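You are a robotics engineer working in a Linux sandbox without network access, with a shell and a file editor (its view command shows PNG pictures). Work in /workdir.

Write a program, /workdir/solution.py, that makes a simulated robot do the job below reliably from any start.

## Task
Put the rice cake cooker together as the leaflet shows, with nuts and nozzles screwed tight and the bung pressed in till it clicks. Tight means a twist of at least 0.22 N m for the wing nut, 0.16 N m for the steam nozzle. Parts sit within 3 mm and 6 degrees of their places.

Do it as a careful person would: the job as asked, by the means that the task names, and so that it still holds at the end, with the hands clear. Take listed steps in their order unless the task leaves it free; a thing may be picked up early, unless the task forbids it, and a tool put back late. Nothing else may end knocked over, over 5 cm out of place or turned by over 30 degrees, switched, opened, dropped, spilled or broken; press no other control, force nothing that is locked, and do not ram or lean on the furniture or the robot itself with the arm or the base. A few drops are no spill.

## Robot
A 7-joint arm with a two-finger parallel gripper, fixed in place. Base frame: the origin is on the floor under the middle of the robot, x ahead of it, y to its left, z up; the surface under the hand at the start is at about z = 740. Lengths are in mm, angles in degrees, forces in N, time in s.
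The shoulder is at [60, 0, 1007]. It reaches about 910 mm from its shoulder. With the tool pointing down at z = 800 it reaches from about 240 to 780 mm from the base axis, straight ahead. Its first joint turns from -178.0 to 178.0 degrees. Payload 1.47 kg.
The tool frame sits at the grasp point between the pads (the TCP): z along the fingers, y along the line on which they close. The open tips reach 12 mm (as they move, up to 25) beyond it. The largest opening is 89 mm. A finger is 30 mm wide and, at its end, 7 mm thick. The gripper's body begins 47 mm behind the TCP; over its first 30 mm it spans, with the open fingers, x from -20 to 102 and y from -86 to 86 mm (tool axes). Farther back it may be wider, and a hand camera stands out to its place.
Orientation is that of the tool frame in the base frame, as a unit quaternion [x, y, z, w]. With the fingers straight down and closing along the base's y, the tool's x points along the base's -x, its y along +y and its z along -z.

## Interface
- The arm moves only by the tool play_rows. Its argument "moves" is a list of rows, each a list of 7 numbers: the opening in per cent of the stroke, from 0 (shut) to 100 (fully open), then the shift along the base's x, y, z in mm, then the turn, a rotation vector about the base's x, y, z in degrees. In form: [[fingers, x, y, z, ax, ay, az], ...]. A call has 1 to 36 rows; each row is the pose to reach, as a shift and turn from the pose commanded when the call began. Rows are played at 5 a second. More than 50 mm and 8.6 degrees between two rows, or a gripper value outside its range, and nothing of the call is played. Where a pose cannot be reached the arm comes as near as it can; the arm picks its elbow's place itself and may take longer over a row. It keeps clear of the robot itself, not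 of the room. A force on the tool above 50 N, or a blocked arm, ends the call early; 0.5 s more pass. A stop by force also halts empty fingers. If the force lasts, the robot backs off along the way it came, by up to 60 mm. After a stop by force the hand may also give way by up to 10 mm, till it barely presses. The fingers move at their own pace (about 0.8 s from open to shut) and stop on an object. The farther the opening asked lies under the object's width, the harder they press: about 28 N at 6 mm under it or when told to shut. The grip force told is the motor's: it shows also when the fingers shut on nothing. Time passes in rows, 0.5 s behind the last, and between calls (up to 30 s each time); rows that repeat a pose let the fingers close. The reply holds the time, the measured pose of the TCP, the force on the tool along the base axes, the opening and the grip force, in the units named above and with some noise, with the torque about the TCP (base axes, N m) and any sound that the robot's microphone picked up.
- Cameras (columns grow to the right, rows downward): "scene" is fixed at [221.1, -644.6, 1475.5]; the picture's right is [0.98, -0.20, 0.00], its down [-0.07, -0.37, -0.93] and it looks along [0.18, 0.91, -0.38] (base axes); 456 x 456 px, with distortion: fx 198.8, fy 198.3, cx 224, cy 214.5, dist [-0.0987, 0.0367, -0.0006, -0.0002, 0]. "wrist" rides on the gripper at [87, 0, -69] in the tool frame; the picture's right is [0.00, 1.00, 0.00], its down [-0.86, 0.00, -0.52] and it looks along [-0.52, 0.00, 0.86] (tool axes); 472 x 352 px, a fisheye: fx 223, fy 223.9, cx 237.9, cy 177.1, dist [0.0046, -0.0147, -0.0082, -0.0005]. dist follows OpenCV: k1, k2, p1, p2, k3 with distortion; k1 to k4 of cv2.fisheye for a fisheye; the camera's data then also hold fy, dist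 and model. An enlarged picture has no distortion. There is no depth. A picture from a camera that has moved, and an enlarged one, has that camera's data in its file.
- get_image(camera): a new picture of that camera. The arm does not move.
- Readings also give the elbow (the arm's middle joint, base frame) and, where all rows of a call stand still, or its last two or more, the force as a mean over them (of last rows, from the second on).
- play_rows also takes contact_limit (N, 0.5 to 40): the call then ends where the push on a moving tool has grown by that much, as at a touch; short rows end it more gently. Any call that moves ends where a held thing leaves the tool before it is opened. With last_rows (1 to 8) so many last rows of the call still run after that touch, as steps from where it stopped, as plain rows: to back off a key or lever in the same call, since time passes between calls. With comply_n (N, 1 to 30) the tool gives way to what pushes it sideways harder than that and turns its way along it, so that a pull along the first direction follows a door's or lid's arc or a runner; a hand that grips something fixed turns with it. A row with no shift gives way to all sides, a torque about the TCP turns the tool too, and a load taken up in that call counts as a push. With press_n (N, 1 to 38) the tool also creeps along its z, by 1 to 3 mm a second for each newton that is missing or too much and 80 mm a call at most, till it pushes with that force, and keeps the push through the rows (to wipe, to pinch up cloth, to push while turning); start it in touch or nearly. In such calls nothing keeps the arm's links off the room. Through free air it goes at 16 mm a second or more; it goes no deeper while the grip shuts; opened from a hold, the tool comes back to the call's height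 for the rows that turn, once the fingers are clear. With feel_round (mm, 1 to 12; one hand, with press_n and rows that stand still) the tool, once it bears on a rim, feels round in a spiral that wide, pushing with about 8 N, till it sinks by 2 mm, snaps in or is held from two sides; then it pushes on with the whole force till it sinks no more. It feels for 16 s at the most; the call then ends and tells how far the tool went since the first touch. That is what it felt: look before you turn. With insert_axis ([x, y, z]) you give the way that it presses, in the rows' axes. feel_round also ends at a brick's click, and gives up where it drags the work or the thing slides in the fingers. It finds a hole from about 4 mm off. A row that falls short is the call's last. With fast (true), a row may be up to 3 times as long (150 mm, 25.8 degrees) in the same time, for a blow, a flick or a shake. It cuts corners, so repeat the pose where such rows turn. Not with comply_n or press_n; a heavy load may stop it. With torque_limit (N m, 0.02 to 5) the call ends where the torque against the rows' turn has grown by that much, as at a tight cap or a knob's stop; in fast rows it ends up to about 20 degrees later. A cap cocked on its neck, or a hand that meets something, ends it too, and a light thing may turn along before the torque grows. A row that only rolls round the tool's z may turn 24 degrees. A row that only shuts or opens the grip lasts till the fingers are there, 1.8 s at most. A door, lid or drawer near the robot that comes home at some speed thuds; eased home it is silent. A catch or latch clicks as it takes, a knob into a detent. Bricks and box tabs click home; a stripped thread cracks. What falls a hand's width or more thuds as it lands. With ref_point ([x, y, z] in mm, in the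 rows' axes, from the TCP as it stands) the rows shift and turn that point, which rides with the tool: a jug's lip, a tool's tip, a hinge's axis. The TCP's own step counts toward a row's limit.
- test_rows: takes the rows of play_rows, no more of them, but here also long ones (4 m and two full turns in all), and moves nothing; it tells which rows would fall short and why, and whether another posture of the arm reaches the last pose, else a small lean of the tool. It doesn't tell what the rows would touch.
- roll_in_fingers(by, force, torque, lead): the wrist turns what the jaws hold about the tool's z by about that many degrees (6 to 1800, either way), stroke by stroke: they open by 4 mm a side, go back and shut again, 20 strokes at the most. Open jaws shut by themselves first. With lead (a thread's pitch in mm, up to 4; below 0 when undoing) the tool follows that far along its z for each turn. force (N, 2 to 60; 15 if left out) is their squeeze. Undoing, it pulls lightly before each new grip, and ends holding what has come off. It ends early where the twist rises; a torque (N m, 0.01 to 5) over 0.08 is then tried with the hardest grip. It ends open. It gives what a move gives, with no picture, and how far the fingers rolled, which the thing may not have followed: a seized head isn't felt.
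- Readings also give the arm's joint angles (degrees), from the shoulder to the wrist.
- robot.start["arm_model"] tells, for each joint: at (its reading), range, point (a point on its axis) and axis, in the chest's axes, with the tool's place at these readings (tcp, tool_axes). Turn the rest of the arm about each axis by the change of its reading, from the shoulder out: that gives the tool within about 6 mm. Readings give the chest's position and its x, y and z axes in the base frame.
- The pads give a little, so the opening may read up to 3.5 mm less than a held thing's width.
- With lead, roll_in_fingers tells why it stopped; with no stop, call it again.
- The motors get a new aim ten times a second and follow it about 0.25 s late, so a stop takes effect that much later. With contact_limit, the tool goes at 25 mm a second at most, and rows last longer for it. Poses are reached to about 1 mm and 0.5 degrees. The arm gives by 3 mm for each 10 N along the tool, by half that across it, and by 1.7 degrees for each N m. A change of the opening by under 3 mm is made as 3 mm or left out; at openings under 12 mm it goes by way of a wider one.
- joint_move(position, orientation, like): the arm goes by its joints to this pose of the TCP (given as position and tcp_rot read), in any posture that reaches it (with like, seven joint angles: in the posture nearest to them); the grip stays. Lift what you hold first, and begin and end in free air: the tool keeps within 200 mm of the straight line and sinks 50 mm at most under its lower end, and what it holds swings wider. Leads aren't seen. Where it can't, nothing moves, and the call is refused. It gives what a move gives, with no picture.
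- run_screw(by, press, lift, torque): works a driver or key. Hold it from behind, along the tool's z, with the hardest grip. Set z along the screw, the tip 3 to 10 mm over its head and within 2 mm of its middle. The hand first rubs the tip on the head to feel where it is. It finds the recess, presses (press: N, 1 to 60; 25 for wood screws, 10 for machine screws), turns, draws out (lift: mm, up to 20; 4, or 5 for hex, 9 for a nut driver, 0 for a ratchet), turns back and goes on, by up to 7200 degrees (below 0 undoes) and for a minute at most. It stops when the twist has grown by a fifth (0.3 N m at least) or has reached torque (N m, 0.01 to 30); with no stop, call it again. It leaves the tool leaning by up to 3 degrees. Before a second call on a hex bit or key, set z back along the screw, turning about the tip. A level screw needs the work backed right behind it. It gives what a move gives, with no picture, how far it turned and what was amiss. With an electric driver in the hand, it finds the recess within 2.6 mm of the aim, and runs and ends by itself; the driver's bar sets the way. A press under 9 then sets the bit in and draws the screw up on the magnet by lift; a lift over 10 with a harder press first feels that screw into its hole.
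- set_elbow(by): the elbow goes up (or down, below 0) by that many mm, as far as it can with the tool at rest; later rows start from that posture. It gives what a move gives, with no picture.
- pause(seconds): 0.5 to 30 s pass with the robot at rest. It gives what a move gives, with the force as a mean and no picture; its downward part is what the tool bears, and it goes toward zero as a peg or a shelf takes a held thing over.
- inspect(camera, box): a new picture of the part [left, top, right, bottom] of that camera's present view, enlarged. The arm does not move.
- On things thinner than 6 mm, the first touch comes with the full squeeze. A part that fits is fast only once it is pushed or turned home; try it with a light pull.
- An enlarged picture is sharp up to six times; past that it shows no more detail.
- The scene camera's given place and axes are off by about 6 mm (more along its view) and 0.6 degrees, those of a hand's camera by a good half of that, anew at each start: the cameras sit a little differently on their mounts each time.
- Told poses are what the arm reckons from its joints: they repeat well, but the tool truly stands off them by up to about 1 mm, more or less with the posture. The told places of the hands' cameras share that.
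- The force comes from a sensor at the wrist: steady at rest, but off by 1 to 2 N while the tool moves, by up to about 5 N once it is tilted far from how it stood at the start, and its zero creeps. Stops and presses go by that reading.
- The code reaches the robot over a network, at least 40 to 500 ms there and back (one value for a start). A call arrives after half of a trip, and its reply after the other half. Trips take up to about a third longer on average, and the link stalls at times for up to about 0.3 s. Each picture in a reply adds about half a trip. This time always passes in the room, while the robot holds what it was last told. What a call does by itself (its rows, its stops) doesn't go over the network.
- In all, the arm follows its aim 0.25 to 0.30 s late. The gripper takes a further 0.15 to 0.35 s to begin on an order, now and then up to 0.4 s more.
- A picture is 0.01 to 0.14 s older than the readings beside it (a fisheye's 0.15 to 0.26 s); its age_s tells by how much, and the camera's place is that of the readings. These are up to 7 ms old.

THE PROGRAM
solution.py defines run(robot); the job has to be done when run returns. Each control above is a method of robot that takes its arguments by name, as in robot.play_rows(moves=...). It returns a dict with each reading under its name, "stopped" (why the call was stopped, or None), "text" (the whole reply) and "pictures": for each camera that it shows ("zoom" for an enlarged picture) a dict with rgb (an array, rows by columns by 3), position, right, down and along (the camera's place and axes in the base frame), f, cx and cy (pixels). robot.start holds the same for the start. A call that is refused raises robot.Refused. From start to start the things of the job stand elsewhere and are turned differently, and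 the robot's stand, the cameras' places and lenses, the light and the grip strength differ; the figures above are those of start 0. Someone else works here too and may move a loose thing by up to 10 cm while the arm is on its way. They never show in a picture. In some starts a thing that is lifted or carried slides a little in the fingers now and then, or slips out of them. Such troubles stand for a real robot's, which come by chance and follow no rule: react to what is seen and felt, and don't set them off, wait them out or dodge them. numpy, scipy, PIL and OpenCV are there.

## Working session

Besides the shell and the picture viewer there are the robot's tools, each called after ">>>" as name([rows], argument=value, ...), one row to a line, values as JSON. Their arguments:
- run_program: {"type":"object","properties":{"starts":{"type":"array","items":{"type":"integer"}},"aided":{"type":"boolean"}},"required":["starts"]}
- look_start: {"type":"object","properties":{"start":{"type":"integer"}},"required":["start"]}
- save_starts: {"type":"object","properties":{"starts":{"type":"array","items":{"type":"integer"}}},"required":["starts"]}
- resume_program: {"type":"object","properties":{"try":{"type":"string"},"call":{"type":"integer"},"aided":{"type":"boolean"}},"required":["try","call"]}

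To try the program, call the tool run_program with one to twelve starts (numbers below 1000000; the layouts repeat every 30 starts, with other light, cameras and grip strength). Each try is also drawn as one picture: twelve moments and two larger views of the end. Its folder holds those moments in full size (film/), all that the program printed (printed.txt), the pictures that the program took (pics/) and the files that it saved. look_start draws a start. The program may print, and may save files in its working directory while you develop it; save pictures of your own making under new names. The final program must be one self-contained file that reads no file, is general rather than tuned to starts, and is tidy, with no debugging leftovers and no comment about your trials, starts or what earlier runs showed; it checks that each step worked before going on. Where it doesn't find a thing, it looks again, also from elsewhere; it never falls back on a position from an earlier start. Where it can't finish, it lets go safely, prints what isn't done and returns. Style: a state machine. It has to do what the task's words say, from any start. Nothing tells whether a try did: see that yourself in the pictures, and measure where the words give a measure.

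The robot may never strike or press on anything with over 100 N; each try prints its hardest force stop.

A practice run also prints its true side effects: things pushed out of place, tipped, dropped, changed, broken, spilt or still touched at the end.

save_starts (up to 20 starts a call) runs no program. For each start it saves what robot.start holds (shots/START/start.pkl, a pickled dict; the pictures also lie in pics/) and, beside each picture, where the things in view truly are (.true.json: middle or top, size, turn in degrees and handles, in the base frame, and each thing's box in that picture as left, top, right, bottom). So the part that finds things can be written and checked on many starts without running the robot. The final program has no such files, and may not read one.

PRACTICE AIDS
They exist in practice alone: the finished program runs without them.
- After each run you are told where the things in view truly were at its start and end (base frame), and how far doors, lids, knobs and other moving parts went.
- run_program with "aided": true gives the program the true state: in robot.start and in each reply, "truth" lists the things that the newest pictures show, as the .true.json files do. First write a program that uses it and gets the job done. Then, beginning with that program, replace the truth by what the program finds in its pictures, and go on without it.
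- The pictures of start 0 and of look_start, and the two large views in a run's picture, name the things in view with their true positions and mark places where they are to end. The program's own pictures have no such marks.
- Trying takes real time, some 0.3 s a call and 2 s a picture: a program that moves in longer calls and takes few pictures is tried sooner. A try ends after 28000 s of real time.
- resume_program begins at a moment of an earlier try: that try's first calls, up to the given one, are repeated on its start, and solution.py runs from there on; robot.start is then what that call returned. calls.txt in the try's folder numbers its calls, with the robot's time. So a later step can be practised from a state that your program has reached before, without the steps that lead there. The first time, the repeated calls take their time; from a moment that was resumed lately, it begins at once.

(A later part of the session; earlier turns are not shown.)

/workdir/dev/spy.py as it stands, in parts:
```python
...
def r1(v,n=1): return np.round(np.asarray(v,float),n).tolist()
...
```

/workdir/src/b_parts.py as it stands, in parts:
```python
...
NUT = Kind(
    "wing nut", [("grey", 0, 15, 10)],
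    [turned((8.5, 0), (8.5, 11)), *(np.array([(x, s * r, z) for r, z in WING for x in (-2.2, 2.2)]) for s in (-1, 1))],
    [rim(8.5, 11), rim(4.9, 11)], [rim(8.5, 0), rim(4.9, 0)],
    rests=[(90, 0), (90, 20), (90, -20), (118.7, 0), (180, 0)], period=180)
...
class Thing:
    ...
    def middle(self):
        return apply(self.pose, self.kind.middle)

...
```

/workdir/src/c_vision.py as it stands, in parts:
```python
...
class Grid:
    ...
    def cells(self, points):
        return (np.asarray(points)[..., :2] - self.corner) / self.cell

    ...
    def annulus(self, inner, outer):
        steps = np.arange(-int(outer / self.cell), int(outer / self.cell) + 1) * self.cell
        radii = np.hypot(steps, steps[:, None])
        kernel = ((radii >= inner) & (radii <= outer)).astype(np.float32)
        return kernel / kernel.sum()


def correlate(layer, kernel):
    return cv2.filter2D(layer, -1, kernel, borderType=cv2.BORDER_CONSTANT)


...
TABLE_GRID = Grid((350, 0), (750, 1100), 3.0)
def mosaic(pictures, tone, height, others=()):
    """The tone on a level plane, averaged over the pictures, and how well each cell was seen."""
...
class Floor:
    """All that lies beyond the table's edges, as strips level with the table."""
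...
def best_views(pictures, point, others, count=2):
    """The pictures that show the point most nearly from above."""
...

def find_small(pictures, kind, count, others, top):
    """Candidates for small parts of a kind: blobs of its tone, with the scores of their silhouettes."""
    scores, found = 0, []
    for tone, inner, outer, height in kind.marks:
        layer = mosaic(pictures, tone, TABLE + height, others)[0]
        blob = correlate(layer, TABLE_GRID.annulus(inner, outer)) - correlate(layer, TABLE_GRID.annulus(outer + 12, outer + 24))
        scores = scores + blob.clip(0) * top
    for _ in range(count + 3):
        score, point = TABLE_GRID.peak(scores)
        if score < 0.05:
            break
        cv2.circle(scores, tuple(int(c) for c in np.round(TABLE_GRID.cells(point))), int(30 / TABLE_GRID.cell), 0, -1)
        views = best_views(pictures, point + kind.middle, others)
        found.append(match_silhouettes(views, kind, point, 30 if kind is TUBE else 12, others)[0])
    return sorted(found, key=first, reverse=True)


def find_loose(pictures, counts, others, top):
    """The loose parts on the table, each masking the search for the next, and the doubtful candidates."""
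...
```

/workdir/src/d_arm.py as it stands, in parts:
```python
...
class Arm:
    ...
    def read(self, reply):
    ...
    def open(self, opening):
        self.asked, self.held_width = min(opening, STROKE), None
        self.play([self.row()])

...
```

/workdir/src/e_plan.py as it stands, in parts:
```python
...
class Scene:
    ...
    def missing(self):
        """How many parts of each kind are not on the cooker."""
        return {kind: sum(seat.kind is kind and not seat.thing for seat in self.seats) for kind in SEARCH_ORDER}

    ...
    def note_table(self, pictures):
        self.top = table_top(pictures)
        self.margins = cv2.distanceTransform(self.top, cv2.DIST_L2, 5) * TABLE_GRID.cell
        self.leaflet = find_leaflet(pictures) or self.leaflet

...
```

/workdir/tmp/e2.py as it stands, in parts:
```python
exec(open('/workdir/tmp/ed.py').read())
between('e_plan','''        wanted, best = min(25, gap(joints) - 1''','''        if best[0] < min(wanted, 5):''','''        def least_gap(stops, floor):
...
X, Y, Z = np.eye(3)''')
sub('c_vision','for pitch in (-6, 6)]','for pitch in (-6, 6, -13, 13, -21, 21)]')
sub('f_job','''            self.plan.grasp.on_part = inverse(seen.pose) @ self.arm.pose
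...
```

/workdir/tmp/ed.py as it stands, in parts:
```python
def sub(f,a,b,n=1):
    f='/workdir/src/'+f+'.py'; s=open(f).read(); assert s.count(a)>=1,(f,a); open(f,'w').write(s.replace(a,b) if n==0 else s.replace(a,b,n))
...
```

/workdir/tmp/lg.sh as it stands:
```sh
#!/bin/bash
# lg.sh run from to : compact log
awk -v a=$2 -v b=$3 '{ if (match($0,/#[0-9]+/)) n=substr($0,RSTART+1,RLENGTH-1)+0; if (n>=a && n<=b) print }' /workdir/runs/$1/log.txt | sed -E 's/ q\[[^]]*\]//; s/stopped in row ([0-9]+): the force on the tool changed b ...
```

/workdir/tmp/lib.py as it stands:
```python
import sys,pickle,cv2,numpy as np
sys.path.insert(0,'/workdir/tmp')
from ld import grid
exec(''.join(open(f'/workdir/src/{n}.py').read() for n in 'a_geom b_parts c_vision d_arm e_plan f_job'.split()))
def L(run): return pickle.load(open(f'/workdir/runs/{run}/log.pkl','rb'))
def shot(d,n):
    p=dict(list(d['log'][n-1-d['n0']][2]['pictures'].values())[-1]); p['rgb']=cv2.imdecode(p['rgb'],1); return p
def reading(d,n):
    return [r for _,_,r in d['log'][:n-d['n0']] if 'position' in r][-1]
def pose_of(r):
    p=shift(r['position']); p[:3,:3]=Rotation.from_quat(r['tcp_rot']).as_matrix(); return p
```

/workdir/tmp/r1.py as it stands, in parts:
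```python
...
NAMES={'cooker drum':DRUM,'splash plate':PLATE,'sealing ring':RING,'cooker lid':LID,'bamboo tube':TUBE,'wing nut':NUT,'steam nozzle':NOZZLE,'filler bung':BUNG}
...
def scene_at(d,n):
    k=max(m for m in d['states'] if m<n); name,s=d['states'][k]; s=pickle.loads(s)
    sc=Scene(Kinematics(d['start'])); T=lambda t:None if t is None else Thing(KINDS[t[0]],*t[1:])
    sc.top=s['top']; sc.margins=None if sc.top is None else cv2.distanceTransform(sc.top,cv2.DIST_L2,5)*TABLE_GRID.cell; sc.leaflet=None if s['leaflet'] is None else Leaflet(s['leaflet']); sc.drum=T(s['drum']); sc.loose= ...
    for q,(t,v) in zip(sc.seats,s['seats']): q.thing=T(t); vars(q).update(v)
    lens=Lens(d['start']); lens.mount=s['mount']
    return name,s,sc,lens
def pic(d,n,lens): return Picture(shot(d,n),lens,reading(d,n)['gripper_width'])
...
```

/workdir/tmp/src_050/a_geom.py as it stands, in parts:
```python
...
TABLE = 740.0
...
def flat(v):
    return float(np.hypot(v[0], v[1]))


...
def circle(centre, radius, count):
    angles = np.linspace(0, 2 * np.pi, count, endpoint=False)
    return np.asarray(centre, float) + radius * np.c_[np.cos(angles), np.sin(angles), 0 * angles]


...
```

>>> run_program(starts=[138,150,157,160,161,162,163,164,165,166,167,168], aided=true)

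```text
start 138: the program ran to its end; ended at 1773 s after 825 calls; force stops 0; side effects: none; picture: runs/055_start138/film.png
truly, at the start (base frame, mm): cooker drum middle [435.0, 59.0, 800.0], turned -99.0 degrees; splash plate middle [571.0, -217.0, 786.0], turned 152.0 degrees; sealing ring middle [355.0, -195.0, 744.0], turned -90.0 degrees; cooker lid middle [567.0, 372.0, 755.0], turned 62.0 degrees; bamboo tube middle [359.0, 353.0, 795.0], turned 68.0 degrees; bamboo tube middle [375.0, 473.0, 795.0], turned 157.0 degrees; bamboo tube middle [266.0, 443.0, 795.0], turned -176.0 degrees; wing nut middle [265.0, 100.0, 748.0], turned 86.0 degrees; wing nut middle [270.0, 10.0, 748.0], turned 19.0 degrees; steam nozzle middle [373.0, 256.0, 751.0], turned 1.0 degrees; steam nozzle middle [270.0, 272.0, 751.0], turned -124.0 degrees; steam nozzle middle [403.0, -321.0, 751.0], turned 70.0 degrees; filler bung middle [604.0, -347.0, 755.0], turned 155.0 degrees
truly, at the end (base frame, mm): cooker drum middle [467.0, 7.0, 800.0], turned -101.0 degrees; sealing ring middle [466.0, 6.0, 844.0], turned -50.0 degrees; cooker lid middle [466.0, 4.0, 863.0], turned 79.0 degrees; bamboo tube middle [476.0, 53.0, 940.0], turned 97.0 degrees; bamboo tube middle [457.0, -45.0, 940.0], turned -180.0 degrees; bamboo tube middle [467.0, 4.0, 940.0], turned -162.0 degrees; wing nut middle [565.0, -15.0, 863.0], turned 127.0 degrees; wing nut middle [368.0, 24.0, 863.0], turned -20.0 degrees; steam nozzle middle [476.0, 53.0, 891.0], turned -77.0 degrees; steam nozzle middle [457.0, -45.0, 891.0], turned -79.0 degrees; steam nozzle middle [466.0, 4.0, 891.0], turned -84.0 degrees; filler bung middle [488.0, 114.0, 843.0], turned -79.0 degrees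; cooker leaflet middle [777.0, -222.0, 873.0], turned -88.0 degrees
The cooker is together.

start 150: the program ran to its end; ended at 1861 s after 885 calls; force stops 0; side effects: none; picture: runs/055_start150/film.png
truly, at the start (base frame, mm): cooker drum middle [530.0, 440.0, 800.0], turned -41.0 degrees; splash plate middle [775.0, 261.0, 786.0], turned 54.0 degrees; sealing ring middle [655.0, 77.0, 744.0], turned 140.0 degrees; cooker lid middle [397.0, 722.0, 755.0], turned -58.0 degrees; bamboo tube middle [135.0, 515.0, 795.0], turned -98.0 degrees; bamboo tube middle [260.0, 526.0, 795.0], turned -170.0 degrees; bamboo tube middle [98.0, 600.0, 795.0], turned -29.0 degrees; wing nut middle [292.0, 427.0, 748.0], turned -16.0 degrees; steam nozzle middle [453.0, 283.0, 751.0], turned -125.0 degrees; steam nozzle middle [390.0, 335.0, 751.0], turned 158.0 degrees; steam nozzle middle [339.0, 382.0, 751.0], turned -58.0 degrees; filler bung middle [605.0, 266.0, 755.0], turned 169.0 degrees
truly, at the end (base frame, mm): cooker drum middle [509.0, 396.0, 800.0], turned -53.0 degrees; sealing ring middle [510.0, 393.0, 844.0], turned 164.0 degrees; cooker lid middle [510.0, 393.0, 863.0], turned -53.0 degrees; bamboo tube middle [541.0, 352.0, 940.0], turned 95.0 degrees; bamboo tube middle [510.0, 392.0, 940.0], turned -113.0 degrees; bamboo tube middle [480.0, 433.0, 940.0], turned 11.0 degrees; wing nut middle [591.0, 454.0, 863.0], turned 148.0 degrees; wing nut middle [431.0, 334.0, 863.0], turned 15.0 degrees; steam nozzle middle [480.0, 433.0, 891.0], turned -76.0 degrees; steam nozzle middle [510.0, 393.0, 891.0], turned -51.0 degrees; filler bung middle [444.0, 483.0, 843.0], turned -17.0 degrees
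Trouble in pick: the wing nut is not where it was
Trouble in carry: the part slipped out of the fingers
The cooker is together.

start 157: the program ran to its end; ended at 1669 s after 685 calls; force stops 1, the hardest at 50 N; side effects: none; picture: runs/055_start157/film.png
truly, at the start (base frame, mm): cooker drum middle [340.0, -348.0, 800.0], turned -134.0 degrees; splash plate middle [236.0, -583.0, 786.0], turned -132.0 degrees; sealing ring middle [66.0, -465.0, 744.0], turned -156.0 degrees; cooker lid middle [663.0, -279.0, 755.0], turned 141.0 degrees; bamboo tube middle [532.0, -82.0, 795.0], turned -41.0 degrees; bamboo tube middle [497.0, 15.0, 795.0], turned -76.0 degrees; bamboo tube middle [550.0, -163.0, 795.0], turned 87.0 degrees; wing nut middle [397.0, -156.0, 748.0], turned 148.0 degrees; wing nut middle [319.0, -161.0, 748.0], turned -143.0 degrees; steam nozzle middle [444.0, -477.0, 751.0], turned 156.0 degrees; steam nozzle middle [463.0, -180.0, 751.0], turned -159.0 degrees; steam nozzle middle [455.0, -105.0, 751.0], turned 70.0 degrees; filler bung middle [215.0, -740.0, 755.0], turned -68.0 degrees
truly, at the end (base frame, mm): cooker drum middle [340.0, -347.0, 800.0], turned -136.0 degrees; sealing ring middle [338.0, -348.0, 844.0], turned -120.0 degrees; cooker lid middle [338.0, -348.0, 863.0], turned 44.0 degrees; bamboo tube middle [339.0, -349.0, 940.0], turned -137.0 degrees; bamboo tube middle [374.0, -314.0, 940.0], turned -33.0 degrees; bamboo tube middle [303.0, -383.0, 940.0], turned -30.0 degrees; wing nut middle [268.0, -277.0, 863.0], turned -78.0 degrees; wing nut middle [407.0, -420.0, 863.0], turned -94.0 degrees; steam nozzle middle [302.0, -383.0, 891.0], turned -130.0 degrees; steam nozzle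 middle [374.0, -314.0, 891.0], turned -117.0 degrees; steam nozzle middle [338.0, -348.0, 891.0], turned -152.0 degrees; filler bung middle [418.0, -271.0, 843.0], turned 54.0 degrees
The cooker is together.

start 160: the program ran to its end; ended at 1529 s after 765 calls; force stops 0; side effects: none; picture: runs/055_start160/film.png
truly, at the start (base frame, mm): cooker drum middle [449.0, 440.0, 800.0], turned -134.0 degrees; splash plate middle [706.0, 323.0, 786.0], turned 67.0 degrees; sealing ring middle [496.0, 133.0, 744.0], turned 129.0 degrees; cooker lid middle [287.0, 715.0, 755.0], turned -22.0 degrees; bamboo tube middle [254.0, 494.0, 795.0], turned -84.0 degrees; bamboo tube middle [82.0, 589.0, 795.0], turned -72.0 degrees; bamboo tube middle [154.0, 592.0, 795.0], turned -129.0 degrees; wing nut middle [120.0, 512.0, 748.0], turned 42.0 degrees; wing nut middle [650.0, 163.0, 748.0], turned 43.0 degrees; steam nozzle middle [205.0, 358.0, 751.0], turned -151.0 degrees; steam nozzle middle [157.0, 442.0, 751.0], turned 98.0 degrees; steam nozzle middle [328.0, 240.0, 751.0], turned -166.0 degrees; filler bung middle [723.0, 110.0, 755.0], turned 67.0 degrees
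truly, at the end (base frame, mm): cooker drum middle [446.0, 444.0, 800.0], turned -147.0 degrees; sealing ring middle [443.0, 442.0, 844.0], turned -150.0 degrees; cooker lid middle [444.0, 443.0, 863.0], turned -147.0 degrees; bamboo tube middle [485.0, 470.0, 940.0], turned -119.0 degrees; bamboo tube middle [402.0, 415.0, 940.0], turned -126.0 degrees; bamboo tube middle [443.0, 443.0, 940.0], turned -132.0 degrees; wing nut middle [389.0, 526.0, 863.0], turned -152.0 degrees; wing nut middle [499.0, 359.0, 863.0], turned -12.0 degrees; steam nozzle middle [444.0, 443.0, 891.0], turned -115.0 degrees; steam nozzle middle [485.0, 471.0, 891.0], turned -30.0 degrees; steam nozzle middle [402.0, 416.0, 891.0], turned -95.0 degrees; filler bung middle [538.0, 504.0, 843.0], turned 90.0 degrees; cooker leaflet middle [856.0, 463.0, 873.0], turned -47.0 degrees
Trouble in carry: the part slipped out of the fingers
Trouble in transfer: the part slipped out of the fingers
Trouble in pick: the part slipped out of the fingers
The cooker is together.

start 161: the program ran to its end; ended at 1416 s after 687 calls; force stops 0; side effects: none; picture: runs/055_start161/film.png
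truly, at the start (base frame, mm): cooker drum middle [451.0, 313.0, 800.0], turned -45.0 degrees; splash plate middle [713.0, 227.0, 786.0], turned 45.0 degrees; sealing ring middle [669.0, -23.0, 744.0], turned -29.0 degrees; cooker lid middle [308.0, 605.0, 755.0], turned -119.0 degrees; bamboo tube middle [148.0, 413.0, 795.0], turned -79.0 degrees; bamboo tube middle [238.0, 323.0, 795.0], turned -136.0 degrees; bamboo tube middle [179.0, 502.0, 795.0], turned -64.0 degrees; wing nut middle [472.0, 94.0, 748.0], turned 130.0 degrees; wing nut middle [570.0, 108.0, 748.0], turned -148.0 degrees; steam nozzle middle [546.0, 163.0, 751.0], turned -102.0 degrees; steam nozzle middle [277.0, 238.0, 751.0], turned -101.0 degrees; filler bung middle [845.0, 93.0, 755.0], turned -67.0 degrees
truly, at the end (base frame, mm): cooker drum middle [443.0, 316.0, 800.0], turned -51.0 degrees; sealing ring middle [444.0, 314.0, 844.0], turned 5.0 degrees; cooker lid middle [444.0, 314.0, 863.0], turned 129.0 degrees; bamboo tube middle [475.0, 276.0, 940.0], turned 151.0 degrees; bamboo tube middle [414.0, 353.0, 940.0], turned -68.0 degrees; bamboo tube middle [445.0, 314.0, 940.0], turned -12.0 degrees; wing nut middle [367.0, 251.0, 863.0], turned 10.0 degrees; wing nut middle [523.0, 376.0, 863.0], turned 170.0 degrees; steam nozzle middle [476.0, 275.0, 891.0], turned -55.0 degrees; steam nozzle middle [444.0, 314.0, 891.0], turned -47.0 degrees; steam nozzle middle [413.0, 353.0, 891.0], turned -41.0 degrees; filler bung middle [375.0, 401.0, 843.0], turned 54.0 degrees
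The cooker is together.

start 162: the program ran to its end; ended at 1774 s after 910 calls; force stops 0; side effects: none; picture: runs/055_start162/film.png
truly, at the start (base frame, mm): cooker drum middle [500.0, -73.0, 800.0], turned -88.0 degrees; splash plate middle [603.0, -317.0, 786.0], turned 4.0 degrees; sealing ring middle [393.0, -395.0, 744.0], turned -27.0 degrees; cooker lid middle [518.0, 180.0, 755.0], turned 91.0 degrees; bamboo tube middle [344.0, 203.0, 795.0], turned -28.0 degrees; bamboo tube middle [563.0, 369.0, 795.0], turned 17.0 degrees; bamboo tube middle [405.0, 317.0, 795.0], turned 50.0 degrees; wing nut middle [333.0, 261.0, 748.0], turned -30.0 degrees; wing nut middle [310.0, -193.0, 748.0], turned 96.0 degrees; steam nozzle middle [324.0, 54.0, 751.0], turned 79.0 degrees; steam nozzle middle [358.0, 113.0, 751.0], turned -153.0 degrees; steam nozzle middle [334.0, -57.0, 751.0], turned 18.0 degrees; filler bung middle [671.0, -118.0, 755.0], turned 37.0 degrees
truly, at the end (base frame, mm): cooker drum middle [494.0, -70.0, 800.0], turned -100.0 degrees; sealing ring middle [493.0, -73.0, 844.0], turned -16.0 degrees; cooker lid middle [494.0, -72.0, 863.0], turned -100.0 degrees; bamboo tube middle [502.0, -23.0, 940.0], turned 10.0 degrees; bamboo tube middle [485.0, -122.0, 940.0], turned -119.0 degrees; bamboo tube middle [494.0, -73.0, 940.0], turned 87.0 degrees; wing nut middle [592.0, -90.0, 863.0], turned 120.0 degrees; wing nut middle [395.0, -56.0, 863.0], turned 134.0 degrees; steam nozzle middle [502.0, -23.0, 891.0], turned -106.0 degrees; steam nozzle middle [494.0, -72.0, 891.0], turned -123.0 degrees; steam nozzle middle [485.0, -122.0, 891.0], turned -126.0 degrees; filler bung middle [513.0, 37.0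, 843.0], turned 128.0 degrees
Trouble in carry: the part slipped out of the fingers
Trouble in carry: the part slipped out of the fingers
Trouble in pick: the part slipped out of the fingers
The cooker is together.

start 163: the program ran to its end; ended at 1736 s after 833 calls; force stops 0; side effects: none; picture: runs/055_start163/film.png
truly, at the start (base frame, mm): cooker drum middle [380.0, 384.0, 800.0], turned -45.0 degrees; splash plate middle [657.0, 345.0, 786.0], turned -26.0 degrees; sealing ring middle [483.0, 153.0, 744.0], turned -140.0 degrees; cooker lid middle [265.0, 650.0, 755.0], turned 109.0 degrees; bamboo tube middle [136.0, 509.0, 795.0], turned 39.0 degrees; bamboo tube middle [481.0, 515.0, 795.0], turned -126.0 degrees; bamboo tube middle [50.0, 568.0, 795.0], turned 97.0 degrees; wing nut middle [201.0, 328.0, 748.0], turned 50.0 degrees; wing nut middle [621.0, 58.0, 748.0], turned 34.0 degrees; steam nozzle middle [283.0, 214.0, 751.0], turned -91.0 degrees; steam nozzle middle [225.0, 266.0, 751.0], turned -111.0 degrees; steam nozzle middle [335.0, 184.0, 751.0], turned -139.0 degrees; filler bung middle [698.0, 204.0, 755.0], turned 80.0 degrees
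truly, at the end (base frame, mm): cooker drum middle [374.0, 387.0, 800.0], turned -55.0 degrees; sealing ring middle [375.0, 385.0, 844.0], turned -124.0 degrees; cooker lid middle [376.0, 384.0, 863.0], turned 125.0 degrees; bamboo tube middle [347.0, 425.0, 940.0], turned 82.0 degrees; bamboo tube middle [376.0, 384.0, 940.0], turned -52.0 degrees; bamboo tube middle [405.0, 343.0, 940.0], turned 132.0 degrees; wing nut middle [458.0, 442.0, 863.0], turned -3.0 degrees; wing nut middle [293.0, 328.0, 863.0], turned -166.0 degrees; steam nozzle middle [376.0, 384.0, 891.0], turned -54.0 degrees; steam nozzle middle [347.0, 425.0, 891.0], turned -16.0 degrees; steam nozzle middle [404.0, 343.0, 891.0], turned -79.0 degrees; filler bung middle [312.0, 477.0, 843.0], turned 82.0 degrees
Trouble in pick: the part slipped out of the fingers
Trouble in carry: the part slipped out of the fingers
Trouble in pick: the bung is not where it was
The cooker is together.

start 164: the program ran to its end; ended at 2366 s after 1221 calls; force stops 0; side effects: none; picture: runs/055_start164/film.png
truly, at the start (base frame, mm): cooker drum middle [398.0, 489.0, 800.0], turned -48.0 degrees; splash plate middle [667.0, 407.0, 786.0], turned 98.0 degrees; sealing ring middle [541.0, 198.0, 744.0], turned -3.0 degrees; cooker lid middle [275.0, 699.0, 755.0], turned -42.0 degrees; bamboo tube middle [29.0, 620.0, 795.0], turned 9.0 degrees; bamboo tube middle [14.0, 719.0, 795.0], turned 63.0 degrees; bamboo tube middle [119.0, 588.0, 795.0], turned -78.0 degrees; wing nut middle [195.0, 471.0, 748.0], turned 44.0 degrees; wing nut middle [370.0, 296.0, 748.0], turned 148.0 degrees; steam nozzle middle [148.0, 534.0, 751.0], turned 23.0 degrees; steam nozzle middle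 [306.0, 371.0, 751.0], turned -179.0 degrees; steam nozzle middle [212.0, 413.0, 751.0], turned 111.0 degrees; filler bung middle [701.0, 257.0, 755.0], turned -19.0 degrees
truly, at the end (base frame, mm): cooker drum middle [397.0, 497.0, 800.0], turned -57.0 degrees; sealing ring middle [398.0, 494.0, 844.0], turned 21.0 degrees; cooker lid middle [399.0, 494.0, 863.0], turned -57.0 degrees; bamboo tube middle [373.0, 536.0, 940.0], turned 39.0 degrees; bamboo tube middle [427.0, 452.0, 940.0], turned 92.0 degrees; bamboo tube middle [400.0, 494.0, 940.0], turned -54.0 degrees; wing nut middle [482.0, 549.0, 863.0], turned -87.0 degrees; wing nut middle [315.0, 440.0, 863.0], turned -169.0 degrees; steam nozzle middle [372.0, 536.0, 891.0], turned 59.0 degrees; steam nozzle middle [427.0, 452.0, 891.0], turned -55.0 degrees; steam nozzle middle [399.0, 494.0, 891.0], turned -1.0 degrees; filler bung middle [337.0, 588.0, 843.0], turned 83.0 degrees
Trouble in pick: the wing nut is not where it was
Trouble in pick: the wing nut is not where it was
Trouble in choose: no wing nut was found
Trouble in pick: the wing nut is not where it was
Trouble in pick: the wing nut is not where it was
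Trouble in pick: the wing nut is not where it was
Trouble in pick: the wing nut is not where it was
The cooker is together.

start 165: the program ran to its end; ended at 1516 s after 770 calls; force stops 0; side effects: none; picture: runs/055_start165/film.png
truly, at the start (base frame, mm): cooker drum middle [490.0, 103.0, 800.0], turned -90.0 degrees; splash plate middle [609.0, -181.0, 786.0], turned 26.0 degrees; sealing ring middle [378.0, -210.0, 744.0], turned -152.0 degrees; cooker lid middle [549.0, 404.0, 755.0], turned 86.0 degrees; bamboo tube middle [357.0, 332.0, 795.0], turned -136.0 degrees; bamboo tube middle [340.0, 405.0, 795.0], turned 129.0 degrees; bamboo tube middle [407.0, 539.0, 795.0], turned 118.0 degrees; wing nut middle [327.0, 270.0, 748.0], turned 30.0 degrees; wing nut middle [320.0, 139.0, 748.0], turned -9.0 degrees; steam nozzle middle [672.0, 80.0, 751.0], turned -79.0 degrees; steam nozzle middle [336.0, -10.0, 751.0], turned -117.0 degrees; steam nozzle middle [398.0, 270.0, 751.0], turned 34.0 degrees; filler bung middle [642.0, -336.0, 755.0], turned 153.0 degrees
truly, at the end (base frame, mm): cooker drum middle [490.0, 118.0, 800.0], turned -102.0 degrees; cooker lid middle [489.0, 116.0, 863.0], turned 78.0 degrees; bamboo tube middle [499.0, 164.0, 940.0], turned -124.0 degrees; bamboo tube middle [479.0, 66.0, 940.0], turned 152.0 degrees; bamboo tube middle [490.0, 115.0, 940.0], turned 139.0 degrees; wing nut middle [587.0, 95.0, 863.0], turned 131.0 degrees; wing nut middle [392.0, 136.0, 863.0], turned -15.0 degrees; steam nozzle middle [500.0, 165.0, 891.0], turned -83.0 degrees; steam nozzle middle [489.0, 116.0, 891.0], turned -98.0 degrees; steam nozzle middle [479.0, 67.0, 891.0], turned -125.0 degrees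; filler bung middle [513.0, 225.0, 843.0], turned -99.0 degrees
Trouble in pick: the steam nozzle is not where it was
Trouble in pick: the part slipped out of the fingers
The cooker is together.

start 166: the program ran to its end; ended at 1642 s after 812 calls; force stops 0; side effects: none; picture: runs/055_start166/film.png
truly, at the start (base frame, mm): cooker drum middle [415.0, 348.0, 800.0], turned -45.0 degrees; splash plate middle [655.0, 256.0, 786.0], turned -46.0 degrees; sealing ring middle [550.0, 87.0, 744.0], turned 46.0 degrees; cooker lid middle [252.0, 640.0, 755.0], turned 46.0 degrees; bamboo tube middle [234.0, 394.0, 795.0], turned -60.0 degrees; bamboo tube middle [97.0, 612.0, 795.0], turned -20.0 degrees; bamboo tube middle [202.0, 463.0, 795.0], turned -73.0 degrees; wing nut middle [247.0, 306.0, 748.0], turned 64.0 degrees; wing nut middle [321.0, 489.0, 748.0], turned 113.0 degrees; steam nozzle middle [313.0, 236.0, 751.0], turned -171.0 degrees; steam nozzle middle [159.0, 547.0, 751.0], turned -85.0 degrees; steam nozzle middle [132.0, 444.0, 751.0], turned 175.0 degrees; filler bung middle [761.0, 208.0, 755.0], turned -117.0 degrees
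truly, at the end (base frame, mm): cooker drum middle [414.0, 349.0, 800.0], turned -54.0 degrees; sealing ring middle [415.0, 347.0, 844.0], turned 70.0 degrees; cooker lid middle [415.0, 346.0, 863.0], turned 126.0 degrees; bamboo tube middle [445.0, 305.0, 940.0], turned -5.0 degrees; bamboo tube middle [415.0, 346.0, 940.0], turned 19.0 degrees; bamboo tube middle [386.0, 386.0, 940.0], turned -18.0 degrees; wing nut middle [497.0, 405.0, 863.0], turned -7.0 degrees; wing nut middle [334.0, 288.0, 863.0], turned 9.0 degrees; steam nozzle middle [445.0, 306.0, 891.0], turned -42.0 degrees; steam nozzle middle [415.0, 346.0, 891.0], turned -31.0 degrees; steam nozzle middle [386.0, 387.0, 891.0], turned -74.0 degrees; filler bung middle [350.0, 438.0, 843.0], turned -7.0 degrees; cooker leaflet middle [826.0, 394.0, 873.0], turned -46.0 degrees
Trouble in carry: the part slipped out of the fingers
The cooker is together.

start 167: the program ran to its end; ended at 1858 s after 837 calls; force stops 0; side effects: none; picture: runs/055_start167/film.png
truly, at the start (base frame, mm): cooker drum middle [524.0, 399.0, 800.0], turned 40.0 degrees; splash plate middle [696.0, 270.0, 786.0], turned -54.0 degrees; sealing ring middle [575.0, 71.0, 744.0], turned 16.0 degrees; cooker lid middle [343.0, 650.0, 755.0], turned -123.0 degrees; bamboo tube middle [134.0, 471.0, 795.0], turned -58.0 degrees; bamboo tube middle [162.0, 587.0, 795.0], turned 51.0 degrees; bamboo tube middle [266.0, 395.0, 795.0], turned -136.0 degrees; wing nut middle [171.0, 506.0, 748.0], turned 144.0 degrees; wing nut middle [370.0, 174.0, 748.0], turned -30.0 degrees; steam nozzle middle [243.0, 531.0, 751.0], turned 33.0 degrees; steam nozzle middle [384.0, 246.0, 751.0], turned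 -116.0 degrees; steam nozzle middle [301.0, 324.0, 751.0], turned -95.0 degrees; filler bung middle [798.0, 132.0, 755.0], turned 94.0 degrees
truly, at the end (base frame, mm): cooker drum middle [524.0, 391.0, 800.0], turned 21.0 degrees; sealing ring middle [526.0, 391.0, 844.0], turned 90.0 degrees; cooker lid middle [527.0, 391.0, 863.0], turned -160.0 degrees; bamboo tube middle [480.0, 374.0, 940.0], turned -120.0 degrees; bamboo tube middle [527.0, 391.0, 940.0], turned -10.0 degrees; bamboo tube middle [573.0, 408.0, 940.0], turned -177.0 degrees; wing nut middle [491.0, 486.0, 863.0], turned -26.0 degrees; wing nut middle [562.0, 298.0, 863.0], turned -6.0 degrees; steam nozzle middle [573.0, 409.0, 891.0], turned 64.0 degrees; steam nozzle middle [480.0, 374.0, 891.0], turned -32.0 degrees; steam nozzle middle [527.0, 392.0, 891.0], turned -36.0 degrees; filler bung middle [422.0, 352.0, 843.0], turned 31.0 degrees; cooker leaflet middle [884.0, 444.0, 873.0], turned -35.0 degrees
Trouble in transfer: the part slipped out of the fingers
Trouble in transfer: the part slipped out of the fingers
Trouble in carry: the part slipped out of the fingers
The cooker is together.

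start 168: the program ran to its end; ended at 1686 s after 843 calls; force stops 0; side effects: none; picture: runs/055_start168/film.png
truly, at the start (base frame, mm): cooker drum middle [435.0, 59.0, 800.0], turned -99.0 degrees; splash plate middle [571.0, -217.0, 786.0], turned 152.0 degrees; sealing ring middle [355.0, -195.0, 744.0], turned -90.0 degrees; cooker lid middle [567.0, 372.0, 755.0], turned 62.0 degrees; bamboo tube middle [359.0, 353.0, 795.0], turned 68.0 degrees; bamboo tube middle [375.0, 473.0, 795.0], turned 157.0 degrees; bamboo tube middle [266.0, 443.0, 795.0], turned -176.0 degrees; wing nut middle [265.0, 100.0, 748.0], turned 86.0 degrees; wing nut middle [270.0, 10.0, 748.0], turned 19.0 degrees; steam nozzle middle [373.0, 256.0, 751.0], turned 1.0 degrees; steam nozzle middle [270.0, 272.0, 751.0], turned -124.0 degrees; steam nozzle middle [403.0, -321.0, 751.0], turned 70.0 degrees; filler bung middle [604.0, -347.0, 755.0], turned 155.0 degrees
truly, at the end (base frame, mm): cooker drum middle [472.0, 10.0, 800.0], turned -110.0 degrees; sealing ring middle [471.0, 9.0, 844.0], turned -60.0 degrees; cooker lid middle [471.0, 8.0, 863.0], turned 70.0 degrees; bamboo tube middle [454.0, -40.0, 940.0], turned 89.0 degrees; bamboo tube middle [489.0, 54.0, 940.0], turned 171.0 degrees; bamboo tube middle [471.0, 7.0, 940.0], turned -172.0 degrees; wing nut middle [377.0, 42.0, 863.0], turned -29.0 degrees; wing nut middle [565.0, -28.0, 863.0], turned 120.0 degrees; steam nozzle middle [489.0, 54.0, 891.0], turned -122.0 degrees; steam nozzle middle [454.0, -39.0, 891.0], turned -90.0 degrees; steam nozzle middle [471.0, 7.0, 891.0], turned -89.0 degrees; filler bung middle [510.0, 112.0, 843.0], turned -86.0 degrees; cooker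 leaflet middle [777.0, -222.0, 873.0], turned -88.0 degrees
Trouble in pick: the steam nozzle is not where it was
The cooker is together.
```

```bash
cd /workdir; n=$(grep -E 'limit at' runs/055_start157/log.txt | head -1 | grep -oE '#[0-9]+' | head -1 | tr -d '#'); tmp/lg.sh 055_start157 $((n-3)) $((n+3)) 330; echo; grep -E '^== .* pick|^!!|LOOSE|REC.*nut' runs/055_start164/log.txt | sed -E 's/(tube|zzle|bung)\[[^]]*\]t[0-9]+ //g; s/\.0([],])/\1/g' | cut -c1-150 | sed -n 4,60p; grep -c roll_nozzle runs/055_start150/log.txt; grep 'roll ' runs/055_start150/log.txt | cut -c1-260
```

```text
 #582 t1466.9 play 2 [0,-0.4,0.3,-1.2,0,0,0] p[416.9,-269.5,886.4] w0.0 F[-1.1,2.7,21.5] M0.03 
 #583 t1468.2 play 2 [0,-0.2,0.1,-1.2,0,0,0] p[416.9,-269.4,886.3] w0.0 F[-1.4,3.1,23.5] M0.02 
 #584 t1469.6 play 2 [0,-0.2,0,-1.2,0,0,0] p[416.9,-269.4,886.1] w0.0 F[-1.9,3.4,25.1] M0.02 
 #585 t1471.1 play 2 [0,-0.2,0,-1.2,0,0,0] p[416.6,-269,882.6] w0.0 F[0.3,0.7,1.2] M0.03 stopped in row 2: the force on the tool passed its limit at 50 N (the readings are from after the stop) {'heard': 'snap','stops so far': '1,the hardest at 50 N'}
 #586 t1472.8 play 3 [0,1.6,-1.1,7.1,0.2,0.4,0] p[418.8,-270.8,888.8] w0.0 F[0.6,0.8,1] M0.02 {'stops so far': '1,the hardest at 50 N'}
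 #587 t1474.0 play 1 [0,0,0,6.6,0,0,0] p[418.5,-270.9,896.6] w0.0 F[0.4,0.8,1] M0.03 {'stops so far': '1,the hardest at 50 N'}
 #588 t1476.9 play 10 [0,0,0,-18,0,0,0] {cl3} p[419,-270.8,882.3] w0.0 F[0.4,0.9,1.3] M0.03 TOUCH r10 {'stops so far': '1,the hardest at 50 N'}

== #96 t153.7 pick seat lid lid tilt 0 at [275, 699, 755] r731 lean 12 seat
== #122 t192.8 pick seat wing nut wing nut tilt 90 at [196, 471, 749] r490 lean 0 to [245, 570, 740]
    REC #127 wing nut 0.89 moved [-0.9, -0.6, 0] 5 err[0.1, -0.6, 0.8] yaw1.2 tilt 93/90
    REC #130 wing nut 0.85 moved [0.6, -0.3, 0] -0 err[0.7, -0.9, 0.8] yaw1.2 tilt 93/90
== #143 t229.7 pick seat wing nut wing nut tilt 0 at [245, 570, 751] r600 lean 0 seat
    REC #150 wing nut 0.83 moved [-4.7, -3.8, 0] 12 err[-0.4, 0.6, 0.2] yaw-0.8 tilt 0/0
== #150 t237.3 pick seat wing nut wing nut tilt 119 at [370, 297, 747] r429 lean 12 to [586, 312, 753]
    REC #156 wing nut 0.92 moved [-0, -1.5, 1.2] -3 err[-0, -0.5, 0.5] yaw-0.8 tilt 90/90
== #156 t250.4 pick seat wing nut wing nut tilt 90 at [370, 295, 748] r428 lean 12 to [586, 314, 748]
    REC #160 wing nut 0.96 moved [-0.1, -0.2, 0] 1 err[-0.1, -0.8, 0.5] yaw-0.2 tilt 90/90
    REC #163 wing nut 0.90 moved [0.2, -0.1, 0] -1 err[0.1, -0.9, 0.5] yaw-0.8 tilt 90/90
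== #174 t282.8 pick seat wing nut wing nut tilt 90 at [584, 302, 749] r605 lean 0 to [579, 300, 740]
    REC #178 wing nut 0.90 moved [-2.8, 0.2, 0] -1 err[0.2, -0.3, 0.5] yaw-1.1 tilt 90/90
    REC #181 wing nut 0.92 moved [0.1, -0.3, -0] -0 err[0.3, -0.6, 0.5] yaw-1.5 tilt 92/90
== #194 t319.4 pick seat wing nut wing nut tilt 0 at [579, 300, 751] r600 lean 0 seat
    REC #200 wing nut 0.77 moved [-5.9, -2.6, 0] 14 err[0.5, -0.7, 0.2] yaw-2.9 tilt 0/0
== #200 t325.9 pick seat wing nut wing nut tilt 0 at [573, 297, 751] r593 lean 0 seat
    REC #204 wing nut 0.81 moved [-0.2, -0.2, 0] 2 err[0.3, -0.9, 0.2] yaw-1.3 tilt 0/0
    REC #207 wing nut 0.88 moved [0.3, -0.1, 0] -0 err[0.6, -1, 0.2] yaw-1.4 tilt 0/0
== #249 t447.9 pick seat wing nut wing nut tilt 0 at [241, 567, 751] r595 lean 12 to [230, 633, 740]
    REC #254 wing nut 0.84 moved [0.3, -0.4, 0] 1 err[-0.1, 0.2, 0.2] yaw0.0 tilt 0/0
    REC #257 wing nut 0.00 moved [0, 0, 0] 0 err[-9.1, -86.8, 0.2] yaw-4.0 tilt 0/0
!! TROUBLE pick the wing nut is not where it was
    LOOSE #292  nut[309, 270]t90 | doubt
== #292 t505.8 pick seat wing nut wing nut tilt 90 at [309, 270, 748] r367 lean 0 to [558, 287, 740]
    REC #297 wing nut 0.28 moved [-11.6, 3.3, 0] -62 err[-29.6, -147.7, -115.5] yaw71.3 tilt 108/0
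!! TROUBLE pick the wing nut is not where it was
    LOOSE #329 | doubt  nut[-11, 587]  nut[-70, 644]  nut[-93, 669]  nut[9, 572]
    REC #333 wing nut 0.37 moved [-13.2, 18.1, 0] 12 err[-274.2, -47.9, 0.2] yaw-18.6 tilt 180/0
    REC #336 wing nut 0.29 moved [-0.2, -0.3, 0] 3 err[-261.2, -66.3, 0.2] yaw-27.7 tilt 0/0
    REC #339 wing nut 0.25 moved [21.1, -13.4, -2.4] -21 err[-298.9, -22.4, -2.2] yaw-32.3 tilt 90/0
    REC #342 wing nut 0.32 moved [-0.1, 5, 0] -14 err[-320.1, -4, 0.2] yaw-24.9 tilt 0/0
    REC #345 wing nut 0.25 moved [10.3, -5, -2.4] 148 err[-332.7, 11, -2.2] yaw-53.3 tilt 97/0
    REC #348 wing nut 0.36 moved [4, -0.8, 0] -4 err[-339, 15.2, 0.2] yaw-25.0 tilt 0/0
    REC #352 wing nut 0.20 moved [9.5, -5.1, 3.9] -25 err[-231.5, -86.1, 0.2] yaw-46.2 tilt 180/0
    REC #355 wing nut 0.24 moved [-11.9, -17.1, 1.5] 82 err[-252.9, -98.1, -2.2] yaw60.6 tilt 93/0
    LOOSE #393 | doubt  nut[-88, 653]  nut[54, 521]  nut[-25, 591]  nut[128, 454]
    REC #398 wing nut 0.48 moved [7.4, -11.6, 0] -2 err[-330.6, -11.6, -2.2] yaw7.4 tilt 90/0
    REC #402 wing nut 0.26 moved [0.2, -6.7, -0] -138 err[-337.8, -6.7, -2.2] yaw51.0 tilt 99/0
    REC #407 wing nut 0.34 moved [2.8, -12.3, 0] 28 err[-193.2, -144.3, 0.2] yaw-2.6 tilt 0/0
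    REC #410 wing nut 0.34 moved [2, 0.4, 0] 5 err[-194, -131.6, 0.2] yaw-25.5 tilt 0/0
    REC #413 wing nut 0.25 moved [-5.1, 15, -1.2] 4 err[-280.1, -47, -3.7] yaw-57.5 tilt 119/0
    REC #418 wing nut 0.24 moved [-22.6, 16.6, 0.3] -65 err[-297.6, -45.4, -2.2] yaw53.6 tilt 98/0
    REC #423 wing nut 0.49 moved [3.2, -8.8, 1.5] -21 err[-195.8, 24.2, -115.2] yaw-7.7 tilt 90/0
    REC #426 wing nut 0.24 moved [-24.5, 10.1, 1.5] -133 err[-146.5, -188.9, -2.2] yaw46.5 tilt 101/0
!! TROUBLE choose no wing nut was found
    LOOSE #458  nut[240, 339]t119 | doubt
== #458 t797.1 pick seat wing nut wing nut tilt 119 at [240, 339, 747] r384 lean 12 to [555, 286, 740]
    REC #463 wing nut 0.21 moved [0.5, 5.6, 0] 33 err[-86.5, -76.4, -116.7] yaw-13.8 tilt 119/0
!! TROUBLE pick the wing nut is not where it was
    LOOSE #497 | doubt  nut[352, 229]  nut[217, 365]  nut[244, 338]  nut[515, 75]
    REC #500 wing nut 0.45 moved [1.2, 1.4, 0] 4 err[26.2, -190.6, -115.5] yaw-33.3 tilt 89/0
    REC #503 wing nut 0.24 moved [9, -6.9, 2.8] -175 err[34, -198.9, -112.8] yaw-31.7 tilt 180/0
    REC #506 wing nut 0.42 moved [-8.9, 8.1, 1.2] 57 err[-118.9, -47.9, -115.5] yaw29.7 tilt 89/0
    REC #509 wing nut 0.23 moved [16.1, -20.3, 3.9] -171 err[-93.9, -76.3, -112.8] yaw-18.1 tilt 0/0
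    REC #512 wing nut 0.30 moved [-2, -0.4, 0] -1 err[-85, -83.4, -116.7] yaw2.2 tilt 119/0
    REC #515 wing nut 0.45 moved [10.8, -18.3, 1.5] -144 err[-72.2, -101.3, -115.2] yaw39.5 tilt 113/0
3
  #499 t983.8 roll   {'by': 400, 'force': 60, 'torque': 0.25, 'lead': 1.5} p[527.8, 369.8, 902.8] w39.2 F[-0.09, 0.27, 0.32] M0.0 q[51, 29, -16, 90, 9, 63, 125]  {'fingers rolled': 400.0, 'strokes': 4}
  #500 t1036.1 roll   {'by': 1440, 'force': 60, 'torque': 0.25, 'lead': 1.5} p[527.8, 369.0, 900.6] w39.2 F[-0.34, 0.49, 0.52] M-0.01 q[37, 28, 2, 90, -1, 63, 59] the twist at the wrist rose to the torque asked for {'fingers rolled': 499.0, 'strokes': 5}
  #571 t1195.0 roll   {'by': 400, 'force': 60, 'torque': 0.25, 'lead': 1.5} p[493.9, 406.1, 903.5] w38.5 F[-1.11, -0.24, 0.65] M0.0 q[53, 28, -13, 90, 7, 63, 125]  {'fingers rolled': 400.0, 'strokes': 4}
  #572 t1245.9 roll   {'by': 1440, 'force': 60, 'torque': 0.25, 'lead': 1.5} p[493.5, 406.6, 901.6] w38.5 F[-0.86, -0.03, 0.48] M0.01 q[38, 28, 6, 90, -3, 64, 46] the twist at the wrist rose to the torque asked for {'fingers rolled': 488.0, 'strokes': 5}
  #683 t1477.4 roll   {'by': 400, 'force': 60, 'torque': 0.25, 'lead': 1.5} p[540.8, 353.5, 902.7] w38.2 F[-0.51, -0.08, 0.41] M0.0 q[44, 28, -9, 90, 5, 63, 127]  {'fingers rolled': 400.0, 'strokes': 4}
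  #684 t1530.1 roll   {'by': 1440, 'force': 60, 'torque': 0.25, 'lead': 1.5} p[541.5, 352.9, 900.9] w38.5 F[-0.44, 0.14, 0.57] M0.0 q[32, 28, 6, 90, -4, 63, 49] the twist at the wrist rose to the torque asked for {'fingers rolled': 504.0, 'strokes': 5}
```

```bash
cd /workdir; cat > tmp/m1.py <<'E'
__name__='x'; exec(open('/workdir/tmp/r1.py').read())
d=L('055_start164')
out=[]
for a,b,c in ((258,278,292),(298,316,329)):
    name,s,sc,lens=scene_at(d,c+1)
    ns=[n for n,(nm,kw,r) in enumerate(d['log'],1+d['n0']) if nm=='inspect' and a<n<=b+1]
    P=[pic(d,n,lens) for n in ns]; print(ns)
    others=sc.cooker+sc.card+[t for t in sc.loose if t.kind is not NUT]+[Floor(sc.top)]
    g,w=mosaic(P,'grey',TABLE+10,others)
    wood,_=mosaic(P,'wood',TABLE+10,others)
    im=np.dstack([g*255,np.clip(w,0,1)*80+g*175,wood*200]).clip(0,255).astype(np.uint8)
    cv2.circle(im,tuple(np.int32(TABLE_GRID.cells([250,654]))),9,(0,255,0),1)
    out.append(cv2.resize(im[380:650,80:400],None,fx=1.6,fy=1.6))
    print([(round(s,2),t.middle.round()) for s,t in find_small(P,NUT,1,others,sc.top)])
ims=[cv2.resize(p.rgb[...,::-1],(432,432),interpolation=cv2.INTER_AREA) for p in best_views(P,np.array([250,654,750]),[],2)]
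A=np.hstack(out); B=np.hstack(ims); B=np.pad(B,((0,0),(0,A.shape[1]-B.shape[1]),(0,0)))
cv2.imwrite('tmp/a.png',np.vstack([A,B]))
E
python3 tmp/m1.py
```

```text
[263, 266, 269, 272, 275, 278]
[(0.61, array([309., 270., 748.])), (0.56, array([362., 217., 747.])), (0.54, array([240., 339., 747.])), (0.48, array([250., 655., 751.]))]
[302, 305, 308, 312, 315]
[(0.49, array([-11., 587., 751.])), (0.47, array([-70., 644., 751.])), (0.42, array([-93., 669., 751.])), (0.34, array([  9., 572., 747.]))]
```

View /workdir/tmp/a.png

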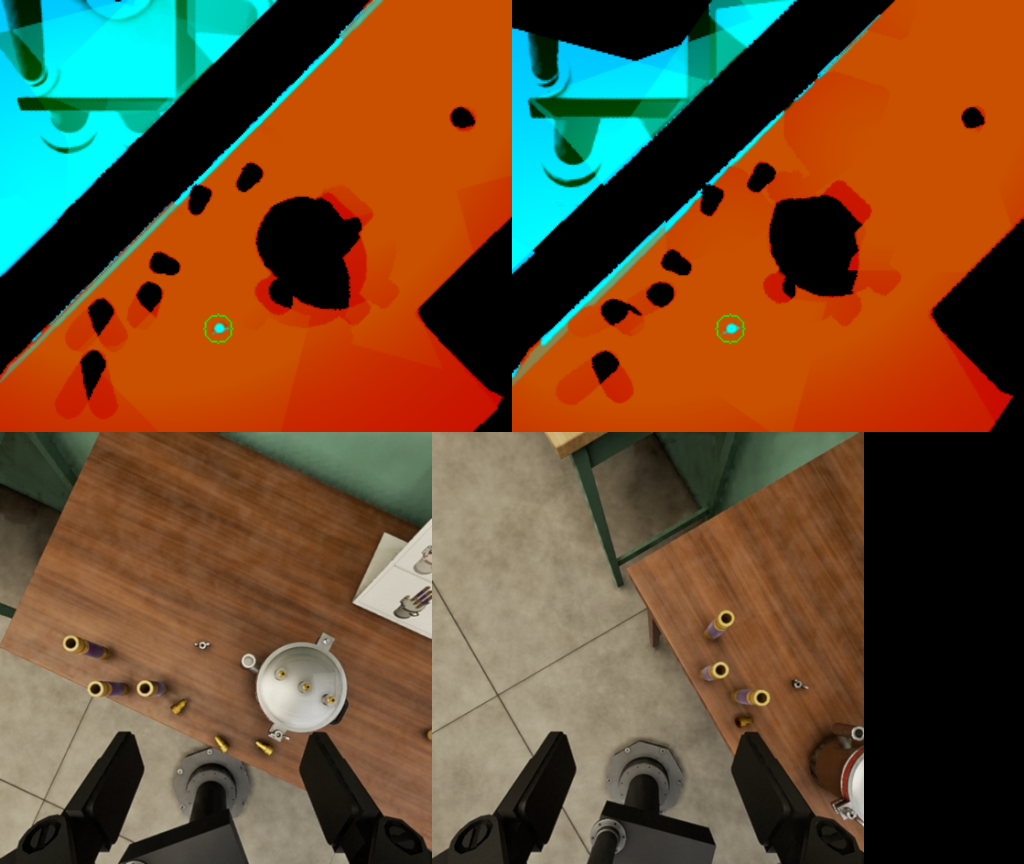

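```bash
cd /workdir; cat > tmp/ev.py <<'E'
__name__='x'; exec(open('/workdir/tmp/r1.py').read())
if os.environ.get('OLD') if (os:=__import__('os')) else 0: exec(open(os.environ['OLD']+'/c_vision.py').read())
tot=dict(n=0,miss=0,doubt=0,false=0,fd=0)
for run in sys.argv[1:]:
    d=L(run); ks=sorted(d['states'])
    text=open(f'/workdir/runs/{run}/log.txt').read()
    sv=[int(x) for x in re.findall(r'== #(\d+) \S+ survey',text)]; fc=[int(x) for x in re.findall(r'== #(\d+) \S+ (?:find_cooker|look_round)',text)]; ts=[int(x) for x in re.findall(r'== #(\d+) \S+ take_stock',text)]
    for a in sv:
        b=min([x for x in fc if x>a],default=None); c=min([x for x in ts if x>a],default=None)
        if c is None: continue
        name,s,sc,lens=scene_at(d,c+1)
        ns=[n for n,(nm,kw,r) in enumerate(d['log'],1+d['n0']) if nm=='inspect' and a<n<=b]
        P=[pic(d,n,lens) for n in ns]
        T={}
        for n in ns:
            for u in d['log'][n-1-d['n0']][2].get('truth',[]):
                if u['name'] in NAMES and u['centre'][2]<800 and not NAMES[u['name']].big: T[(u['name'],tuple(np.round(np.array(u['centre'][:2])/8)))]=u
        sc.note_table(P)
        f,dd=find_loose(P,sc.missing(),sc.cooker+sc.card,sc.top)
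        near=lambda t,u: t.kind is NAMES[u['name']] and flat(t.middle-u['centre'])<20
        msg=[]
        for u in T.values():
            tot['n']+=1
            if not any(near(t,u) for t in f):
                k='doubt' if any(near(t,u) for t in dd) else 'miss'; tot[k]+=1
                if k=='miss': msg.append(f"miss {u['name']} {u['centre']}")
        for t in f:
            if not t.kind.big and not any(near(t,u) for u in T.values()): tot['false']+=1; msg.append(f'false {t.kind.name} {t.middle.round()}')
        tot['fd']+=sum(not any(near(t,u) for u in T.values()) for t in dd)
        if msg: print(run,c,msg,flush=True)
print(tot)
E
cp -r src tmp/src_055; cat > tmp/e.py <<'E'
exec(open('/workdir/tmp/ed.py').read())
sub('c_vision','''def find_small(pictures, kind, count, others, top):''','''def without_stripes(layer):
    """The layer less all that runs straight on for 60 mm, as the table's edge does."""
    half = round(30 / TABLE_GRID.cell)
    ends = np.round(half + circle(0 * Z, half, 48)[:, :2]).astype(int).tolist()
    lines = [cv2.line(np.zeros((2 * half + 1,) * 2, np.uint8), a, b, 1) for a, b in zip(ends[:24], ends[24:])]
    return layer - np.max([cv2.morphologyEx(layer, cv2.MORPH_OPEN, line) for line in lines], axis=0)


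def find_small(pictures, kind, count, others, top):''')
sub('c_vision','''        blob = correlate(layer, TABLE_GRID.annulus(inner, outer))''','''        layer = without_stripes(layer) if kind is NUT else layer
        blob = correlate(layer, TABLE_GRID.annulus(inner, outer))''')
E
python3 tmp/e.py; R=$(ls runs | grep -E '^(052|055)'); (OLD=tmp/src_055 python3 tmp/ev.py $R > tmp/ev_old.txt 2>&1 &) ; timeout 570 python3 tmp/ev.py $R > tmp/ev_new.txt 2>&1; cut -c1-200 tmp/ev_old.txt; echo; cut -c1-200 tmp/ev_new.txt
```

```text
055_start138 217 ['miss wing nut [270.0, 10.0, 748.0]']
055_start150 328 ['miss steam nozzle [451.0, 285.0, 751.0]']

055_start138 217 ['miss wing nut [270.0, 10.0, 748.0]']
055_start150 328 ['miss steam nozzle [451.0, 285.0, 751.0]']
```

```bash
cd /workdir; R=$(ls runs | grep -E '^055_start16'); timeout 560 python3 tmp/ev.py $R 2>&1 | cut -c1-200; echo; cut -c1-200 tmp/ev_old.txt
```

```text
055_start164 292 ['miss wing nut [250.0, 653.0, 751.0]', 'false wing nut [189. 403. 747.]']
055_start168 221 ['miss wing nut [270.0, 10.0, 748.0]']
{'n': 264, 'miss': 2, 'doubt': 11, 'false': 1, 'fd': 18}

055_start138 217 ['miss wing nut [270.0, 10.0, 748.0]']
055_start150 328 ['miss steam nozzle [451.0, 285.0, 751.0]']
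055_start164 292 ['miss wing nut [250.0, 653.0, 751.0]', 'false wing nut [309. 270. 748.]']
055_start164 329 ['miss wing nut [250.0, 653.0, 751.0]']
055_start164 458 ['miss wing nut [250.0, 653.0, 751.0]', 'false wing nut [240. 339. 747.]']
055_start164 497 ['miss wing nut [250.0, 653.0, 751.0]']
055_start164 594 ['miss wing nut [250.0, 653.0, 751.0]']
055_start164 639 ['miss wing nut [250.0, 653.0, 751.0]', 'false wing nut [-94. 670. 751.]']
055_start164 678 ['miss wing nut [250.0, 653.0, 751.0]']
055_start168 221 ['miss wing nut [270.0, 10.0, 748.0]']
{'n': 647, 'miss': 10, 'doubt': 11, 'false': 3, 'fd': 29}
```

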